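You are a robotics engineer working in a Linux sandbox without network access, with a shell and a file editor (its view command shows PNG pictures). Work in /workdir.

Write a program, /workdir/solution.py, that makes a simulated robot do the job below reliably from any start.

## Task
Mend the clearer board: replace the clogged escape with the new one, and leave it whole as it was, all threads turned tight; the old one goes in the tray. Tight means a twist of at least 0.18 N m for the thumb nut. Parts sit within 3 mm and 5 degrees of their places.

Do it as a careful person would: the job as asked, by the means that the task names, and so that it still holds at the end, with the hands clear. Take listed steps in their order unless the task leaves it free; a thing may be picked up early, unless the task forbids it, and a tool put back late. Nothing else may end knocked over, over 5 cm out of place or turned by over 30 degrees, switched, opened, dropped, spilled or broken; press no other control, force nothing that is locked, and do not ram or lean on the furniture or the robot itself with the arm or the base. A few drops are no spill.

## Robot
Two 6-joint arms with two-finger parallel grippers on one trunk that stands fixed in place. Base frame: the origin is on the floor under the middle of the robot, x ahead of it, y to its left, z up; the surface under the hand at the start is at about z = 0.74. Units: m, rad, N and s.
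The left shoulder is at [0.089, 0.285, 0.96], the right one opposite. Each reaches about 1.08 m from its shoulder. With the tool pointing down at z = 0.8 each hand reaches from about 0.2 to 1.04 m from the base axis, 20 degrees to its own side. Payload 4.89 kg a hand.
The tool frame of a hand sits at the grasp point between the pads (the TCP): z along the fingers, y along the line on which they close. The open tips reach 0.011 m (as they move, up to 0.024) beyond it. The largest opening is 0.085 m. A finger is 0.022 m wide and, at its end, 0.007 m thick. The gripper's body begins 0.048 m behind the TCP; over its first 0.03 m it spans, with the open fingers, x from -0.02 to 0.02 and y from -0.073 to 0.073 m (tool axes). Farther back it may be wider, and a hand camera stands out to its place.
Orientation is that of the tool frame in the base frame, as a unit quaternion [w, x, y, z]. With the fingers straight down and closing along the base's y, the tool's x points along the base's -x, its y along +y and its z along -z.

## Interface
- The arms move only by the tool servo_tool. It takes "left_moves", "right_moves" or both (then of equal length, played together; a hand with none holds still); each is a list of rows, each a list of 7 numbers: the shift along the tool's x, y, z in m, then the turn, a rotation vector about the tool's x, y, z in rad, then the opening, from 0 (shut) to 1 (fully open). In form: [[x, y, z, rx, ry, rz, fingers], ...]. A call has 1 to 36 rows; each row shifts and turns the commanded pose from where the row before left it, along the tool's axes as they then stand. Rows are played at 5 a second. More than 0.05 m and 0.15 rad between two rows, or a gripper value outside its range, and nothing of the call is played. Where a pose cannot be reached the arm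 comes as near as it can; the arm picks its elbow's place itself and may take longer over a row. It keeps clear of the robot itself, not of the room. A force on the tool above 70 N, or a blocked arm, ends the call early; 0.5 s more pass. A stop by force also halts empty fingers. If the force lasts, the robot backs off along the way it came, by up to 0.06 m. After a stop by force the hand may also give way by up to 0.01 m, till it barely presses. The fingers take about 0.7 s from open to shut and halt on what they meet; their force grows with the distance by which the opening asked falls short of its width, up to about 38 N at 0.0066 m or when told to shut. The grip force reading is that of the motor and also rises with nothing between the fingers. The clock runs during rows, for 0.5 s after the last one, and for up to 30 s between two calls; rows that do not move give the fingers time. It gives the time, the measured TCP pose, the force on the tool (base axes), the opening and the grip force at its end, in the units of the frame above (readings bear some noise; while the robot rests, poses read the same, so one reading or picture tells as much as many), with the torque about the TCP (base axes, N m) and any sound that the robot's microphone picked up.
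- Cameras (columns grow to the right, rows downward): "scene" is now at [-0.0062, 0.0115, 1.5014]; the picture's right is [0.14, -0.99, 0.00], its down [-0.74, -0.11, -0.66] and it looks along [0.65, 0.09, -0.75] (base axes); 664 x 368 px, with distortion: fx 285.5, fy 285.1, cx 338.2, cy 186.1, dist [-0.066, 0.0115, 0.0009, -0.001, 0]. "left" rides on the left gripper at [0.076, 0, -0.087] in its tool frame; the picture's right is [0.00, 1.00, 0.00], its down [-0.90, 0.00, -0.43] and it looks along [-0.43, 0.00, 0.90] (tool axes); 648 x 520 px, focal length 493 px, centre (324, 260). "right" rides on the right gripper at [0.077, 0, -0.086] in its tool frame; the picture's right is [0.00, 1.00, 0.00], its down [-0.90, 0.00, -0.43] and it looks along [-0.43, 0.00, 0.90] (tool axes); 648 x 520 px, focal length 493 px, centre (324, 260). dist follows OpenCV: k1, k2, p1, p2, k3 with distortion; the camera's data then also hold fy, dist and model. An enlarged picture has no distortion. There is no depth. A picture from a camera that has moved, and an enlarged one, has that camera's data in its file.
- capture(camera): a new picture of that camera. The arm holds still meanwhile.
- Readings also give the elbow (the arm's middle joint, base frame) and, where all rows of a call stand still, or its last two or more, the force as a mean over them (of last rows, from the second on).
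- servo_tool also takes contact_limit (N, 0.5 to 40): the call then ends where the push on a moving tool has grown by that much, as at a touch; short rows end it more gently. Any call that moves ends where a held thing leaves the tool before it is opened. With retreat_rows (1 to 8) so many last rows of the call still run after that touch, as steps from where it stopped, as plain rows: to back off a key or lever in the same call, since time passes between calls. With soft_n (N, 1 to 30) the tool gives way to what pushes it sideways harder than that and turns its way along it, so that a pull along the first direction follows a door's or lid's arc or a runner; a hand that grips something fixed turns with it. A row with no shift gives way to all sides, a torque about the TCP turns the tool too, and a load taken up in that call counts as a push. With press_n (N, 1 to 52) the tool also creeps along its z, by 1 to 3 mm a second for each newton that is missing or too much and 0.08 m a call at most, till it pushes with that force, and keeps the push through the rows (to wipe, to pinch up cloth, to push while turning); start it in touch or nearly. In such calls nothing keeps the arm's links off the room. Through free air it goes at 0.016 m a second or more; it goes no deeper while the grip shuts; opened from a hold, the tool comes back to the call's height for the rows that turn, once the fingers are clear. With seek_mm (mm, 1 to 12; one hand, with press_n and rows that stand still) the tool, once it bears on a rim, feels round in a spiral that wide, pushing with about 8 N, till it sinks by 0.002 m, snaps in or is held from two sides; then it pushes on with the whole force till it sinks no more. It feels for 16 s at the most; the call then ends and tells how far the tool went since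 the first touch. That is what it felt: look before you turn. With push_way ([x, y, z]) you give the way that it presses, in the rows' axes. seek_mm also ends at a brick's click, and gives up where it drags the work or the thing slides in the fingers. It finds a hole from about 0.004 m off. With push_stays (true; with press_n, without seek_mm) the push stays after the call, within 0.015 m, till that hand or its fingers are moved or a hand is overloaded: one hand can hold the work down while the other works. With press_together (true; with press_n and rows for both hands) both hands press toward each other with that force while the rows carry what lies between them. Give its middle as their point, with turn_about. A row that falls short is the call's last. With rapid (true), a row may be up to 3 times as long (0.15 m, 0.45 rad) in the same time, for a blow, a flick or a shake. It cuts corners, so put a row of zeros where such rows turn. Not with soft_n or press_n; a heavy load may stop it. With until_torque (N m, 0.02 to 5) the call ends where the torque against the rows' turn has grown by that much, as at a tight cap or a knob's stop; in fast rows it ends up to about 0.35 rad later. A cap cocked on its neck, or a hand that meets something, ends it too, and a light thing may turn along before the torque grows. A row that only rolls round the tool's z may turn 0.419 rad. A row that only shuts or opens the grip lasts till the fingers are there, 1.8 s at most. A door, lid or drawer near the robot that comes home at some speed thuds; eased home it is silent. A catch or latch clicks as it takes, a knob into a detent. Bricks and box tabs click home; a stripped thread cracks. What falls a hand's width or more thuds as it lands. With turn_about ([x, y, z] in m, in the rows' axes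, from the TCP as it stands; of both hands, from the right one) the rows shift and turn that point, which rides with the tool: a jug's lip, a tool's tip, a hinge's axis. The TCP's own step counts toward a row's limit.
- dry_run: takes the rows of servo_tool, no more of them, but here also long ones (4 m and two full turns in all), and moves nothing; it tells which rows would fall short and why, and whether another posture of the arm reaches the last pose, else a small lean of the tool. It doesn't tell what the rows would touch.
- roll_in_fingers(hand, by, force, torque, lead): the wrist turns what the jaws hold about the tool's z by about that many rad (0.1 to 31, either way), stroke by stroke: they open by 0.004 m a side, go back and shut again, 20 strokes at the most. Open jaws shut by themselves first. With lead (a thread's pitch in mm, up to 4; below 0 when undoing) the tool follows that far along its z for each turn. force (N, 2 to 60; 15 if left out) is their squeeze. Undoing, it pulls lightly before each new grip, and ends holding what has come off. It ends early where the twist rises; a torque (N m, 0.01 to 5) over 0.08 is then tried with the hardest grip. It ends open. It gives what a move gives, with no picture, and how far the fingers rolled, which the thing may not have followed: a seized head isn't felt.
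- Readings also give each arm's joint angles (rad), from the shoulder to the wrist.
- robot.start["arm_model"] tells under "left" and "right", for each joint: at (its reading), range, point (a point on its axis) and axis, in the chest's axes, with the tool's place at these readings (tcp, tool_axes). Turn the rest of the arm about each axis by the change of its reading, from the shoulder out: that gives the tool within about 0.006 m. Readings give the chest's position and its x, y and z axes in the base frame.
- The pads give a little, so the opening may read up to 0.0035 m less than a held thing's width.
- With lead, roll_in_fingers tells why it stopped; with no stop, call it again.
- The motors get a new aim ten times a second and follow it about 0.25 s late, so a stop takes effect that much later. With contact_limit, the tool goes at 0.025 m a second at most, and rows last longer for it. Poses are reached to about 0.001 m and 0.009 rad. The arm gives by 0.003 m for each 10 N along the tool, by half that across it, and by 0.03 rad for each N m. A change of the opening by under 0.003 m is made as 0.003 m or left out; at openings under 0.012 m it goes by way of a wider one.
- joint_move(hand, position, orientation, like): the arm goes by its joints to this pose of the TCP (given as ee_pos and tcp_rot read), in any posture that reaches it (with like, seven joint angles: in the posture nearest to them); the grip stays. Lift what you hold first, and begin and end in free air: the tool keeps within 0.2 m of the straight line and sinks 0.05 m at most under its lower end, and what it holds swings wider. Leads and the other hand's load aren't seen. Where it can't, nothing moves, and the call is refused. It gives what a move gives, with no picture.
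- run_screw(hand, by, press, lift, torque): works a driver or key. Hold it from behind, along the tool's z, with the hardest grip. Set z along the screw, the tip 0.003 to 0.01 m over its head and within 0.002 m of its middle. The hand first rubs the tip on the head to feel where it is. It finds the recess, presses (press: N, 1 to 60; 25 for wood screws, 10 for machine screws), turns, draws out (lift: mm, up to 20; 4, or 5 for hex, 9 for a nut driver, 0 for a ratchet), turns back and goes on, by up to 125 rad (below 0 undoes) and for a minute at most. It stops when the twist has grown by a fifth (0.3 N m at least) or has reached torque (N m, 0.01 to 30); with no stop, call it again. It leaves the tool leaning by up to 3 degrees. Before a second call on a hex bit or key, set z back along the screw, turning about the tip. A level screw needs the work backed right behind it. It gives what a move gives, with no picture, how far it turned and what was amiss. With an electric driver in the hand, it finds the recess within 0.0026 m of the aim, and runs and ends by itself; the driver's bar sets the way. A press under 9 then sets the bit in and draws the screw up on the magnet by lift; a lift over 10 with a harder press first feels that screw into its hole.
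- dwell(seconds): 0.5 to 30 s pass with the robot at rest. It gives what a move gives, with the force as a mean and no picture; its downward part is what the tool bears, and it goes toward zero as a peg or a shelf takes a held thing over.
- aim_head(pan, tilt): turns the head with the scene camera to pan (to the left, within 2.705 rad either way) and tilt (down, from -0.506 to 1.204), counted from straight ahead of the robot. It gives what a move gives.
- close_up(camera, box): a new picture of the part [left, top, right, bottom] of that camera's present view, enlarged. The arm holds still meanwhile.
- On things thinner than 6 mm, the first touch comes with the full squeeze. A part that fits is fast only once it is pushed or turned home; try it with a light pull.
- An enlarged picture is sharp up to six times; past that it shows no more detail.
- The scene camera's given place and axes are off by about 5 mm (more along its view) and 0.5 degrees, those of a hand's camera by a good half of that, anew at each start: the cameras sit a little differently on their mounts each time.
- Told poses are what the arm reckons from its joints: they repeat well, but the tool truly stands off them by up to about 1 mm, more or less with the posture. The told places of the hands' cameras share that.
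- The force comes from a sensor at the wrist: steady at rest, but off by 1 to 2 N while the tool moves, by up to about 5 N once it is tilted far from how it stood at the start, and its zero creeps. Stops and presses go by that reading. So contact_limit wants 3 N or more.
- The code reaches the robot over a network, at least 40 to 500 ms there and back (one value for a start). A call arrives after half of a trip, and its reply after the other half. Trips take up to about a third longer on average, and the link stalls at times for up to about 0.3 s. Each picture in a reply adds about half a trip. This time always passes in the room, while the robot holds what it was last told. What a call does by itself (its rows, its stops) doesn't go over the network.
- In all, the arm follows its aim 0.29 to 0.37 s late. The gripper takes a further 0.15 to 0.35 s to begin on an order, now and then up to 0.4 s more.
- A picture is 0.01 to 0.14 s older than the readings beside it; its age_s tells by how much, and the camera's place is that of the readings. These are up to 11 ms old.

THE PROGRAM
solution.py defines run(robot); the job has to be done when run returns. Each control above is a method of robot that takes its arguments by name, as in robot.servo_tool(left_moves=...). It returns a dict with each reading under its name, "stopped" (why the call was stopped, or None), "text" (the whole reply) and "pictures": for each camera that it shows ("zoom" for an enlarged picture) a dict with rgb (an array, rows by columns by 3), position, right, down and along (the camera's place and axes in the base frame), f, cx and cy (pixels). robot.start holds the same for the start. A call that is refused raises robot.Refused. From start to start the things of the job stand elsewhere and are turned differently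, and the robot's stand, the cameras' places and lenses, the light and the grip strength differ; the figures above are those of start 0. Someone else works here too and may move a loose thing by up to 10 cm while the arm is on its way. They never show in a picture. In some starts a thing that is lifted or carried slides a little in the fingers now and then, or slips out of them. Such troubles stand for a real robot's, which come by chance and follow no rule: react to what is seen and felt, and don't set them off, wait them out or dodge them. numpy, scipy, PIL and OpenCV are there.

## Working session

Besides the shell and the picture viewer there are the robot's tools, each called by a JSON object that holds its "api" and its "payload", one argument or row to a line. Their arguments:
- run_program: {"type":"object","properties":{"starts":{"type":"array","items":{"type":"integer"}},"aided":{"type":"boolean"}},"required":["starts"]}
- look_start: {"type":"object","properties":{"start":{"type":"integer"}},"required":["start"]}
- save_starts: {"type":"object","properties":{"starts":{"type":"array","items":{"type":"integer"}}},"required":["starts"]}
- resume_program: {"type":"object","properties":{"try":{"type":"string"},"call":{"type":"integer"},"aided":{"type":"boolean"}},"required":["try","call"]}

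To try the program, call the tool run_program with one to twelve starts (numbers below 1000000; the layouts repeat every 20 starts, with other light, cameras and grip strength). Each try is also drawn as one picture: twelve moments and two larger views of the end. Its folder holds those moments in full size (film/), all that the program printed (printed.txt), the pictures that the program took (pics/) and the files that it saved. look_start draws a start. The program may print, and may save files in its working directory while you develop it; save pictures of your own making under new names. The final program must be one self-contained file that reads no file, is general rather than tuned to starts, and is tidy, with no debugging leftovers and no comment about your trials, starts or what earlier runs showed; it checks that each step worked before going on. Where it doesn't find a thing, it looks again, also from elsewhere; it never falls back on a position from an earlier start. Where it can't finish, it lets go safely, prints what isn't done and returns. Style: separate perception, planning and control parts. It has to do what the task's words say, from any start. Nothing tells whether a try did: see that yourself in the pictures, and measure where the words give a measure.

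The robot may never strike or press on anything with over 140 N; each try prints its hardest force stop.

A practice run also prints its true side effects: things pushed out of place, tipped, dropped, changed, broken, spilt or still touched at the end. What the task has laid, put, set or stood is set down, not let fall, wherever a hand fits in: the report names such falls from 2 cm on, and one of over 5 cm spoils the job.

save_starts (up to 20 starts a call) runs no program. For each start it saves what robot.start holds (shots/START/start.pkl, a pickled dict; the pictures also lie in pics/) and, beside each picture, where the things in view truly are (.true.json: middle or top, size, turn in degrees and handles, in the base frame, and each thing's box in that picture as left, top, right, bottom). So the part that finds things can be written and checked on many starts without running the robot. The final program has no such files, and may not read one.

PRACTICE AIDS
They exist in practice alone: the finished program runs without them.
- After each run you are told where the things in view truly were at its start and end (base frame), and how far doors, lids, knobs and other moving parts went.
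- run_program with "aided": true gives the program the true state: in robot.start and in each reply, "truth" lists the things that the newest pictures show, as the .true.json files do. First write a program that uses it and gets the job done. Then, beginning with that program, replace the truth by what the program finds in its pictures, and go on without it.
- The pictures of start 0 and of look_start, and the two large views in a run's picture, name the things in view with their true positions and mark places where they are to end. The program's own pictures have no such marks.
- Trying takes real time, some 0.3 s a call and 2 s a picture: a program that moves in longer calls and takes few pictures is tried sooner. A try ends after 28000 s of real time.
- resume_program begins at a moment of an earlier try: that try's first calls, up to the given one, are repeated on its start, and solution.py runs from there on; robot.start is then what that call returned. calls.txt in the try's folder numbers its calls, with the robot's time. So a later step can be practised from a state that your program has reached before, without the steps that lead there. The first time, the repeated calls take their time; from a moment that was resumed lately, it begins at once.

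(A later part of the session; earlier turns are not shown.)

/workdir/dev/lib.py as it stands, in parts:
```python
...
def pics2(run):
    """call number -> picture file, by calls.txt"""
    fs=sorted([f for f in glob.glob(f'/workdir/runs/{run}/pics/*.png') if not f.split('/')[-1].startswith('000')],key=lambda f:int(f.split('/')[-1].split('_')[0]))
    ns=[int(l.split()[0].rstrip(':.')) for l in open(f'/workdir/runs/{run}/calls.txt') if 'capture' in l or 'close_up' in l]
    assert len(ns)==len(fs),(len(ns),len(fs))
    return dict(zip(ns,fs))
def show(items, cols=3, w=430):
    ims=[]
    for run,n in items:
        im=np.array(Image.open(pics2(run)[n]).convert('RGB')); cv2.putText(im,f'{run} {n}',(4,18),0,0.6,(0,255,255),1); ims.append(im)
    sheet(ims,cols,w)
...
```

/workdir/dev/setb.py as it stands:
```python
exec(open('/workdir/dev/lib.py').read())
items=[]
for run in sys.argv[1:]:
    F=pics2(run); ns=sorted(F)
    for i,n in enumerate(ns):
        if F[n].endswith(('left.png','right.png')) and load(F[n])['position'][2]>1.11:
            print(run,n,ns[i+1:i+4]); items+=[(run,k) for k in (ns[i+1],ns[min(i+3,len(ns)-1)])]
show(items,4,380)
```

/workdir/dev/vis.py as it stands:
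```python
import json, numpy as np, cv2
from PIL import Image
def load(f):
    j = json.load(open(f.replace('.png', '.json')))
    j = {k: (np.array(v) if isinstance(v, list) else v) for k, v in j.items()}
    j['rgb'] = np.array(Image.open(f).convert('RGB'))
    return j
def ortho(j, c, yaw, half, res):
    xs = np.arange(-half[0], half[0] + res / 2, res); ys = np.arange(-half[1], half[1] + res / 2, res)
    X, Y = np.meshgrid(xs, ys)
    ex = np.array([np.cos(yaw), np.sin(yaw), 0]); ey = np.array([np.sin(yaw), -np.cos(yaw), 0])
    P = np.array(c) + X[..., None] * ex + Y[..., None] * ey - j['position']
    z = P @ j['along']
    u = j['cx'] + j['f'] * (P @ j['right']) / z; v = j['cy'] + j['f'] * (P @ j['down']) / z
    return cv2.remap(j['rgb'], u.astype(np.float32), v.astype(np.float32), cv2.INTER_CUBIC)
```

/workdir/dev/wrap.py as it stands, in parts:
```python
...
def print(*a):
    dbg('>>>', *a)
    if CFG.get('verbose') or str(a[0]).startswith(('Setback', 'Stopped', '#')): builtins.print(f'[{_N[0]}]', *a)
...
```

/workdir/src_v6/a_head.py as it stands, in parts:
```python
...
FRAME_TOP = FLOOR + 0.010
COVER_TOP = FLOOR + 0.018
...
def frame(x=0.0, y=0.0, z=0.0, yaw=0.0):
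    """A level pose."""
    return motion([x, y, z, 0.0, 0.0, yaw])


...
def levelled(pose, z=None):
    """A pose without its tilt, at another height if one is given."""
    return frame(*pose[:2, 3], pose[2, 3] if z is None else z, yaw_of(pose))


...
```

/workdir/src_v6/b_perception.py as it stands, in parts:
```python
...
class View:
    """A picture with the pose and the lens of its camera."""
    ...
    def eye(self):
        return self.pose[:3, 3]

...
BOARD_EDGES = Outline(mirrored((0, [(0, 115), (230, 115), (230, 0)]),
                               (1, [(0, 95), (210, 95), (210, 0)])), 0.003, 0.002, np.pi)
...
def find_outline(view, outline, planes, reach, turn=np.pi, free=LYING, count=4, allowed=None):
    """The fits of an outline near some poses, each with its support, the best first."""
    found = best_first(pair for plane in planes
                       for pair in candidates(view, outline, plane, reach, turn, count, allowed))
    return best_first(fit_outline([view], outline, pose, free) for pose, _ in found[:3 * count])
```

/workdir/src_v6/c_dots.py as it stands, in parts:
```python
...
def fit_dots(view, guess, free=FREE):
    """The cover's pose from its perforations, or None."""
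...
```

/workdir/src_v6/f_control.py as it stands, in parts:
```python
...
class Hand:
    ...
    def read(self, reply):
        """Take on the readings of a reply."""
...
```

```bash
cd /workdir && cat runs/043_start594817/printed.txt | head -20 && cat > /tmp/t5.py <<'EOF'
exec(open('/workdir/dev/lib.py').read())
run='043_start594817'; F=pics2(run)
T={int(l.split()[0]):l.split()[1] for l in open(f'/workdir/runs/{run}/calls.txt') if l[0].isdigit()}
for n in sorted(F):
    if not F[n].endswith(('left.png','right.png')): continue
    v=View(load(F[n])); g=frame(0.625,-0.071,COVER_TOP,np.radians(73)); p=fit_dots(v,g)
    b=find_outline(v,BOARD_EDGES,[levelled(g,FRAME_TOP)],0.04,0.2)
    print(n,T[n],F[n].split('_')[-1],v.eye.round(3),'cover',None if p is None else (p[:3,3]*1e3).round(0),'board',((b[0][0][:2,3]*1e3).round(0),round(b[0][1],2)) if b else None)
EOF
python3 /tmp/t5.py
```

```text
gauging the right hand's camera
gauging the left hand's camera
undoing the left nut
undoing the right nut
taking off the cover
putting the clogged escape in the tray
fitting the new escape
fitting the cover
Setback: the cover is not between the fingers as it should be
tightening the left nut
The left nut is tight, at 0.39 N m.
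tightening the right nut
The right nut is tight, at 0.32 N m.
13 30.6 right.png [ 0.537 -0.034  1.008] cover [616. -72. 766.] board (array([617., -47.]), np.float64(0.34))
15 32.5 right.png [0.557 0.009 1.009] cover [616. -72. 766.] board (array([609., -75.]), np.float64(0.45))
17 34.5 right.png [ 0.521 -0.106  1.009] cover [616. -72. 766.] board (array([611., -65.]), np.float64(0.45))
19 37.7 right.png [ 0.565 -0.131  0.938] cover [619. -71. 765.] board (array([617., -27.]), np.float64(0.04))
21 42.7 right.png [0.607 0.005 0.939] cover [614. -70. 766.] board (array([ 589., -101.]), np.float64(0.03))
23 46.5 right.png [ 0.523 -0.103  0.929] cover [617. -69. 765.] board (array([604., -80.]), np.float64(0.31))
25 49.2 right.png [0.555 0.005 0.928] cover [616. -74. 767.] board (array([612., -61.]), np.float64(0.27))
27 51.3 right.png [ 0.489 -0.034  0.902] cover [619. -73. 766.] board (array([602., -33.]), np.float64(0.28))
29 53.3 right.png [ 0.559 -0.055  0.919] cover [616. -72. 766.] board None
32 64.5 left.png [ 0.533 -0.045  1.009] cover [616. -70. 770.] board (array([615., -62.]), np.float64(0.34))
34 66.3 left.png [0.559 0.01  1.009] cover [616. -70. 770.] board (array([613., -71.]), np.float64(0.43))
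36 68.3 left.png [ 0.523 -0.106  1.01 ] cover [615. -69. 771.] board (array([614., -67.]), np.float64(0.43))
38 71.5 left.png [ 0.567 -0.13   0.939] cover [616. -72. 770.] board (array([618., -71.]), np.float64(0.16))
40 76.4 left.png [0.61  0.006 0.939] cover [618. -68. 770.] board (array([ 608., -104.]), np.float64(0.19))
42 80.2 left.png [ 0.525 -0.102  0.929] cover [616. -69. 771.] board (array([607., -86.]), np.float64(0.29))
44 82.8 left.png [0.559 0.006 0.93 ] cover [615. -70. 770.] board (array([618., -50.]), np.float64(0.29))
46 85.1 left.png [ 0.492 -0.032  0.902] cover [617. -70. 769.] board (array([607., -28.]), np.float64(0.28))
48 87.1 left.png [ 0.561 -0.054  0.919] cover [615. -69. 770.] board None
50 89.7 left.png [ 0.56  -0.053  0.94 ] cover [616. -69. 770.] board None
52 92.6 left.png [0.588 0.043 0.955] cover [616. -69. 771.] board (array([612., -71.]), np.float64(0.34))
116 238.0 left.png [ 0.561 -0.052  0.94 ] cover [615. -69. 770.] board None
118 240.5 left.png [ 0.558 -0.052  0.955] cover [615. -69. 770.] board (array([612., -70.]), np.float64(0.28))
180 382.7 left.png [ 0.56  -0.053  0.94 ] cover [615. -69. 770.] board (array([609., -79.]), np.float64(0.19))
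186 392.5 left.png [ 0.544 -0.048  0.908] cover [615. -68. 791.] board None
196 419.5 right.png [ 0.615 -0.531  1.039] cover None board (array([611., -94.]), np.float64(0.56))
198 425.3 right.png [ 0.6   -0.129  0.938] cover [595.  53. 749.] board (array([ 613., -102.]), np.float64(0.15))
204 437.4 right.png [ 0.592 -0.141  0.901] cover None board None
209 449.4 right.png [ 0.52  -0.462  0.891] cover None board None
215 465.2 right.png [ 0.53  -0.461  0.947] cover None board None
217 471.3 right.png [ 0.612 -0.544  1.039] cover None board (array([609., -73.]), np.float64(0.32))
221 483.3 left.png [0.471 0.285 0.924] cover None board None
226 493.6 left.png [0.453 0.27  0.891] cover None board None
235 511.0 left.png [ 0.621 -0.055  0.902] cover None board None
241 526.4 left.png [ 0.635 -0.012  0.938] cover None board (array([624., -53.]), np.float64(0.12))
243 532.0 left.png [0.535 0.071 0.924] cover [591.  53. 754.] board (array([608., -89.]), np.float64(0.37))
249 542.4 left.png [0.52  0.075 0.907] cover [591.  54. 791.] board (array([610., -83.]), np.float64(0.26))
255 552.7 left.png [ 0.489 -0.03   1.131] cover [631. -75. 771.] board (array([631., -73.]), np.float64(0.75))
258 558.5 left.png [ 0.609 -0.068  0.958] cover [631. -75. 770.] board (array([627., -81.]), np.float64(0.29))
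260 561.0 left.png [ 0.575 -0.058  0.94 ] cover [631. -75. 770.] board (array([624., -86.]), np.float64(0.15))
265 569.1 left.png [ 0.56  -0.053  0.908] cover [630. -76. 791.] board None
272 575.9 left.png [ 0.593 -0.063  0.908] cover [664. -84. 792.] board None
278 587.3 left.png [ 0.575 -0.058  0.94 ] cover [631. -75. 770.] board (array([625., -83.]), np.float64(0.15))
281 591.2 left.png [ 0.575 -0.058  0.94 ] cover [631. -75. 770.] board (array([ 617., -109.]), np.float64(0.18))
283 594.1 left.png [0.666 0.029 0.938] cover None board (array([629., -76.]), np.float64(0.32))
344 748.5 left.png [ 0.575 -0.058  0.94 ] cover [630. -75. 770.] board None
346 751.3 left.png [ 0.629 -0.086  0.937] cover [630. -75. 770.] board (array([628., -75.]), np.float64(0.29))
```

```bash
cd /workdir && sed -n '244,257p' runs/043_start594817/calls.txt && python3 - <<'EOF'
exec(open('dev/lib.py').read())
show([('043_start594817',n) for n in (241,243,249,255,258,260)],3,430)
EOF
```

```text
244 533.8 s servo_tool
245 535.1 s servo_tool
246 537.8 s servo_tool
247 539.5 s servo_tool
248 542.2 s servo_tool
249 542.4 s capture
250 543.8 s servo_tool
251 545.9 s servo_tool
252 547.4 s servo_tool
253 548.9 s servo_tool
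254 552.4 s servo_tool
255 552.7 s capture
256 555.2 s servo_tool
257 558.3 s servo_tool
```

View /workdir/pics/m.png

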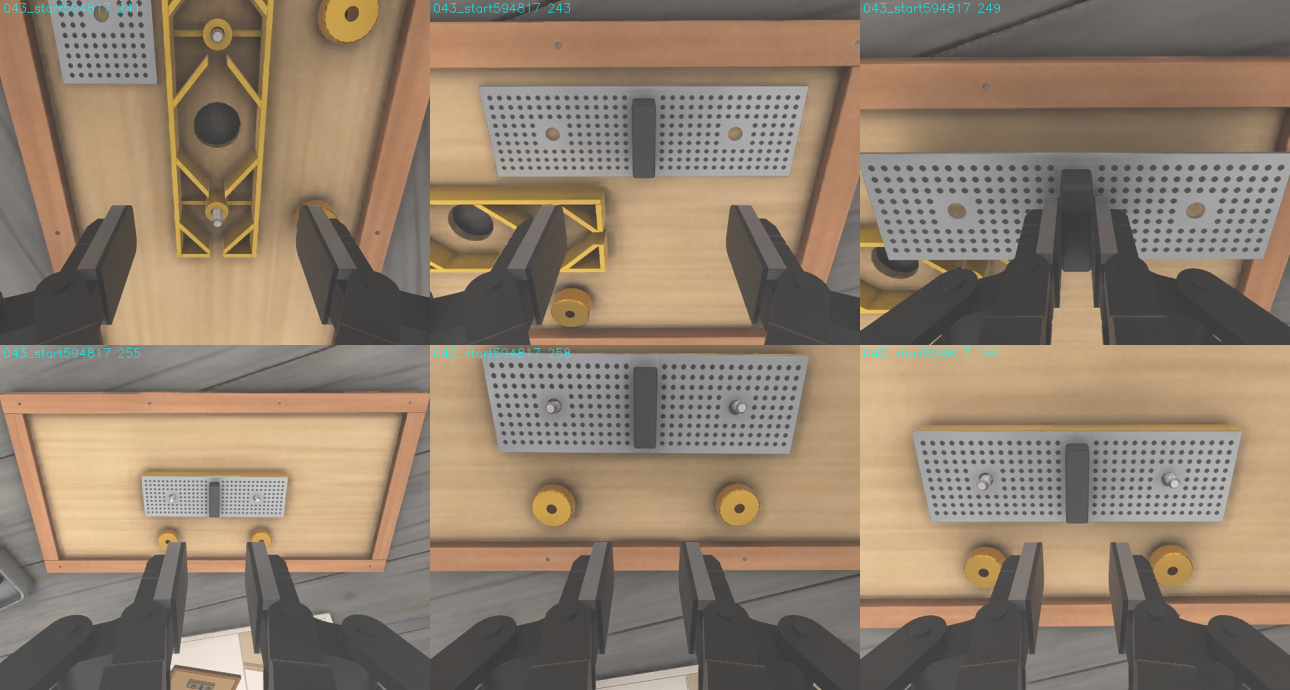

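```bash
cd /workdir && python3 dev/setb.py 043_start26412; md5sum solution.py final_v6.py runs/042_start41700/solution.py runs/043_start963579/solution.py; grep -h "Setback\|Stopped" runs/042_*/printed.txt runs/043_*/printed.txt | sort | uniq -c; grep -l "not between" runs/042_*/printed.txt runs/043_*/printed.txt | wc -l; grep -ho "at 0\.[0-9]* N m" runs/042_*/printed.txt runs/043_*/printed.txt | sort | sed -n '1p;$p'; grep -h "is tight" runs/042_*/printed.txt runs/043_*/printed.txt | wc -l
```

```text
043_start26412 112 [115, 117, 119]
043_start26412 248 [251, 253, 255]
2cb1a6bc20a9f9c444cb75a7f9e6a662  solution.py
2cb1a6bc20a9f9c444cb75a7f9e6a662  final_v6.py
2cb1a6bc20a9f9c444cb75a7f9e6a662  runs/042_start41700/solution.py
2cb1a6bc20a9f9c444cb75a7f9e6a662  runs/043_start963579/solution.py
      2 Setback: the cover is not between the fingers as it should be
      1 Setback: the left nut is held fast
      3 Setback: the left nut is not between the fingers as it should be
      1 Setback: the new escape is not between the fingers as it should be
      1 Setback: the right nut is not between the fingers as it should be
5
at 0.30 N m
at 0.40 N m
40
```

View /workdir/pics/m.png

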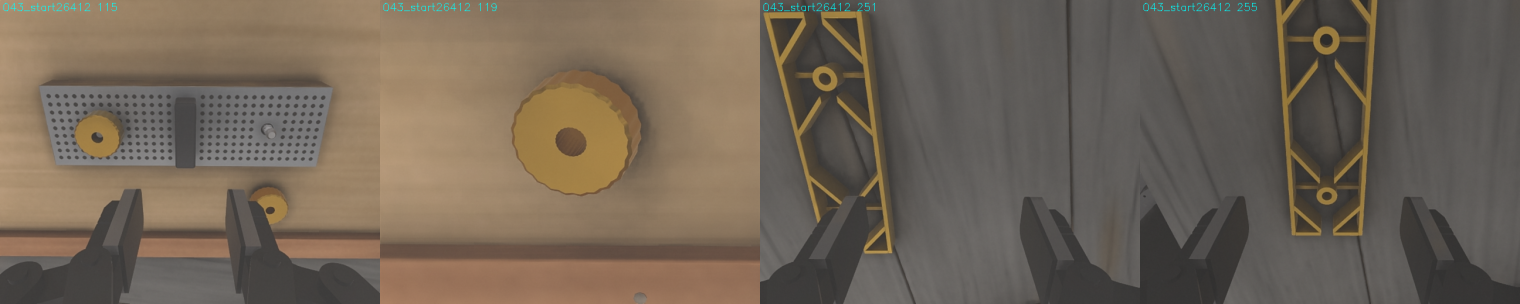

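```bash
cd /workdir && python3 - <<'EOF'
exec(open('dev/lib.py').read())
F=pics2('043_start26412'); ns=[n for n in sorted(F) if 228<n<=248]; print(ns)
show([('043_start26412',n) for n in ns[-4:]],4,380)
EOF
sed -n '232,250p' runs/043_start26412/calls.txt | tr '\n' ';'
```

```text
[230, 236, 238, 242, 248]
232 566.4 s servo_tool;233 568.1 s servo_tool;234 570.2 s servo_tool;235 572.7 s servo_tool;236 573.2 s capture;237 579.6 s servo_tool;238 580.1 s capture;239 585.4 s servo_tool;240 588.0 s servo_tool;241 593.4 s servo_tool;242 593.9 s capture;243 597.0 s servo_tool;244 599.9 s servo_tool;245 601.8 s servo_tool;246 603.5 s servo_tool;247 609.5 s servo_tool;248 610.0 s capture;249 612.9 s servo_tool;250 618.6 s servo_tool;
```

View /workdir/pics/m.png

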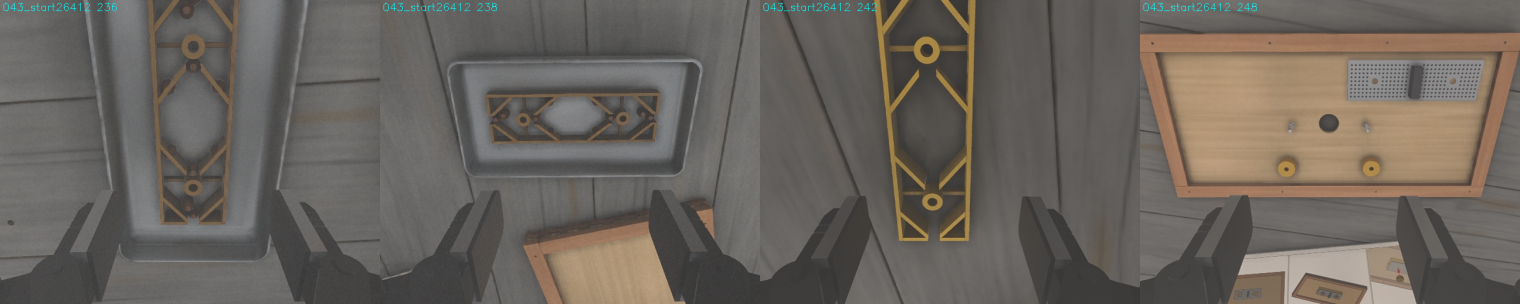

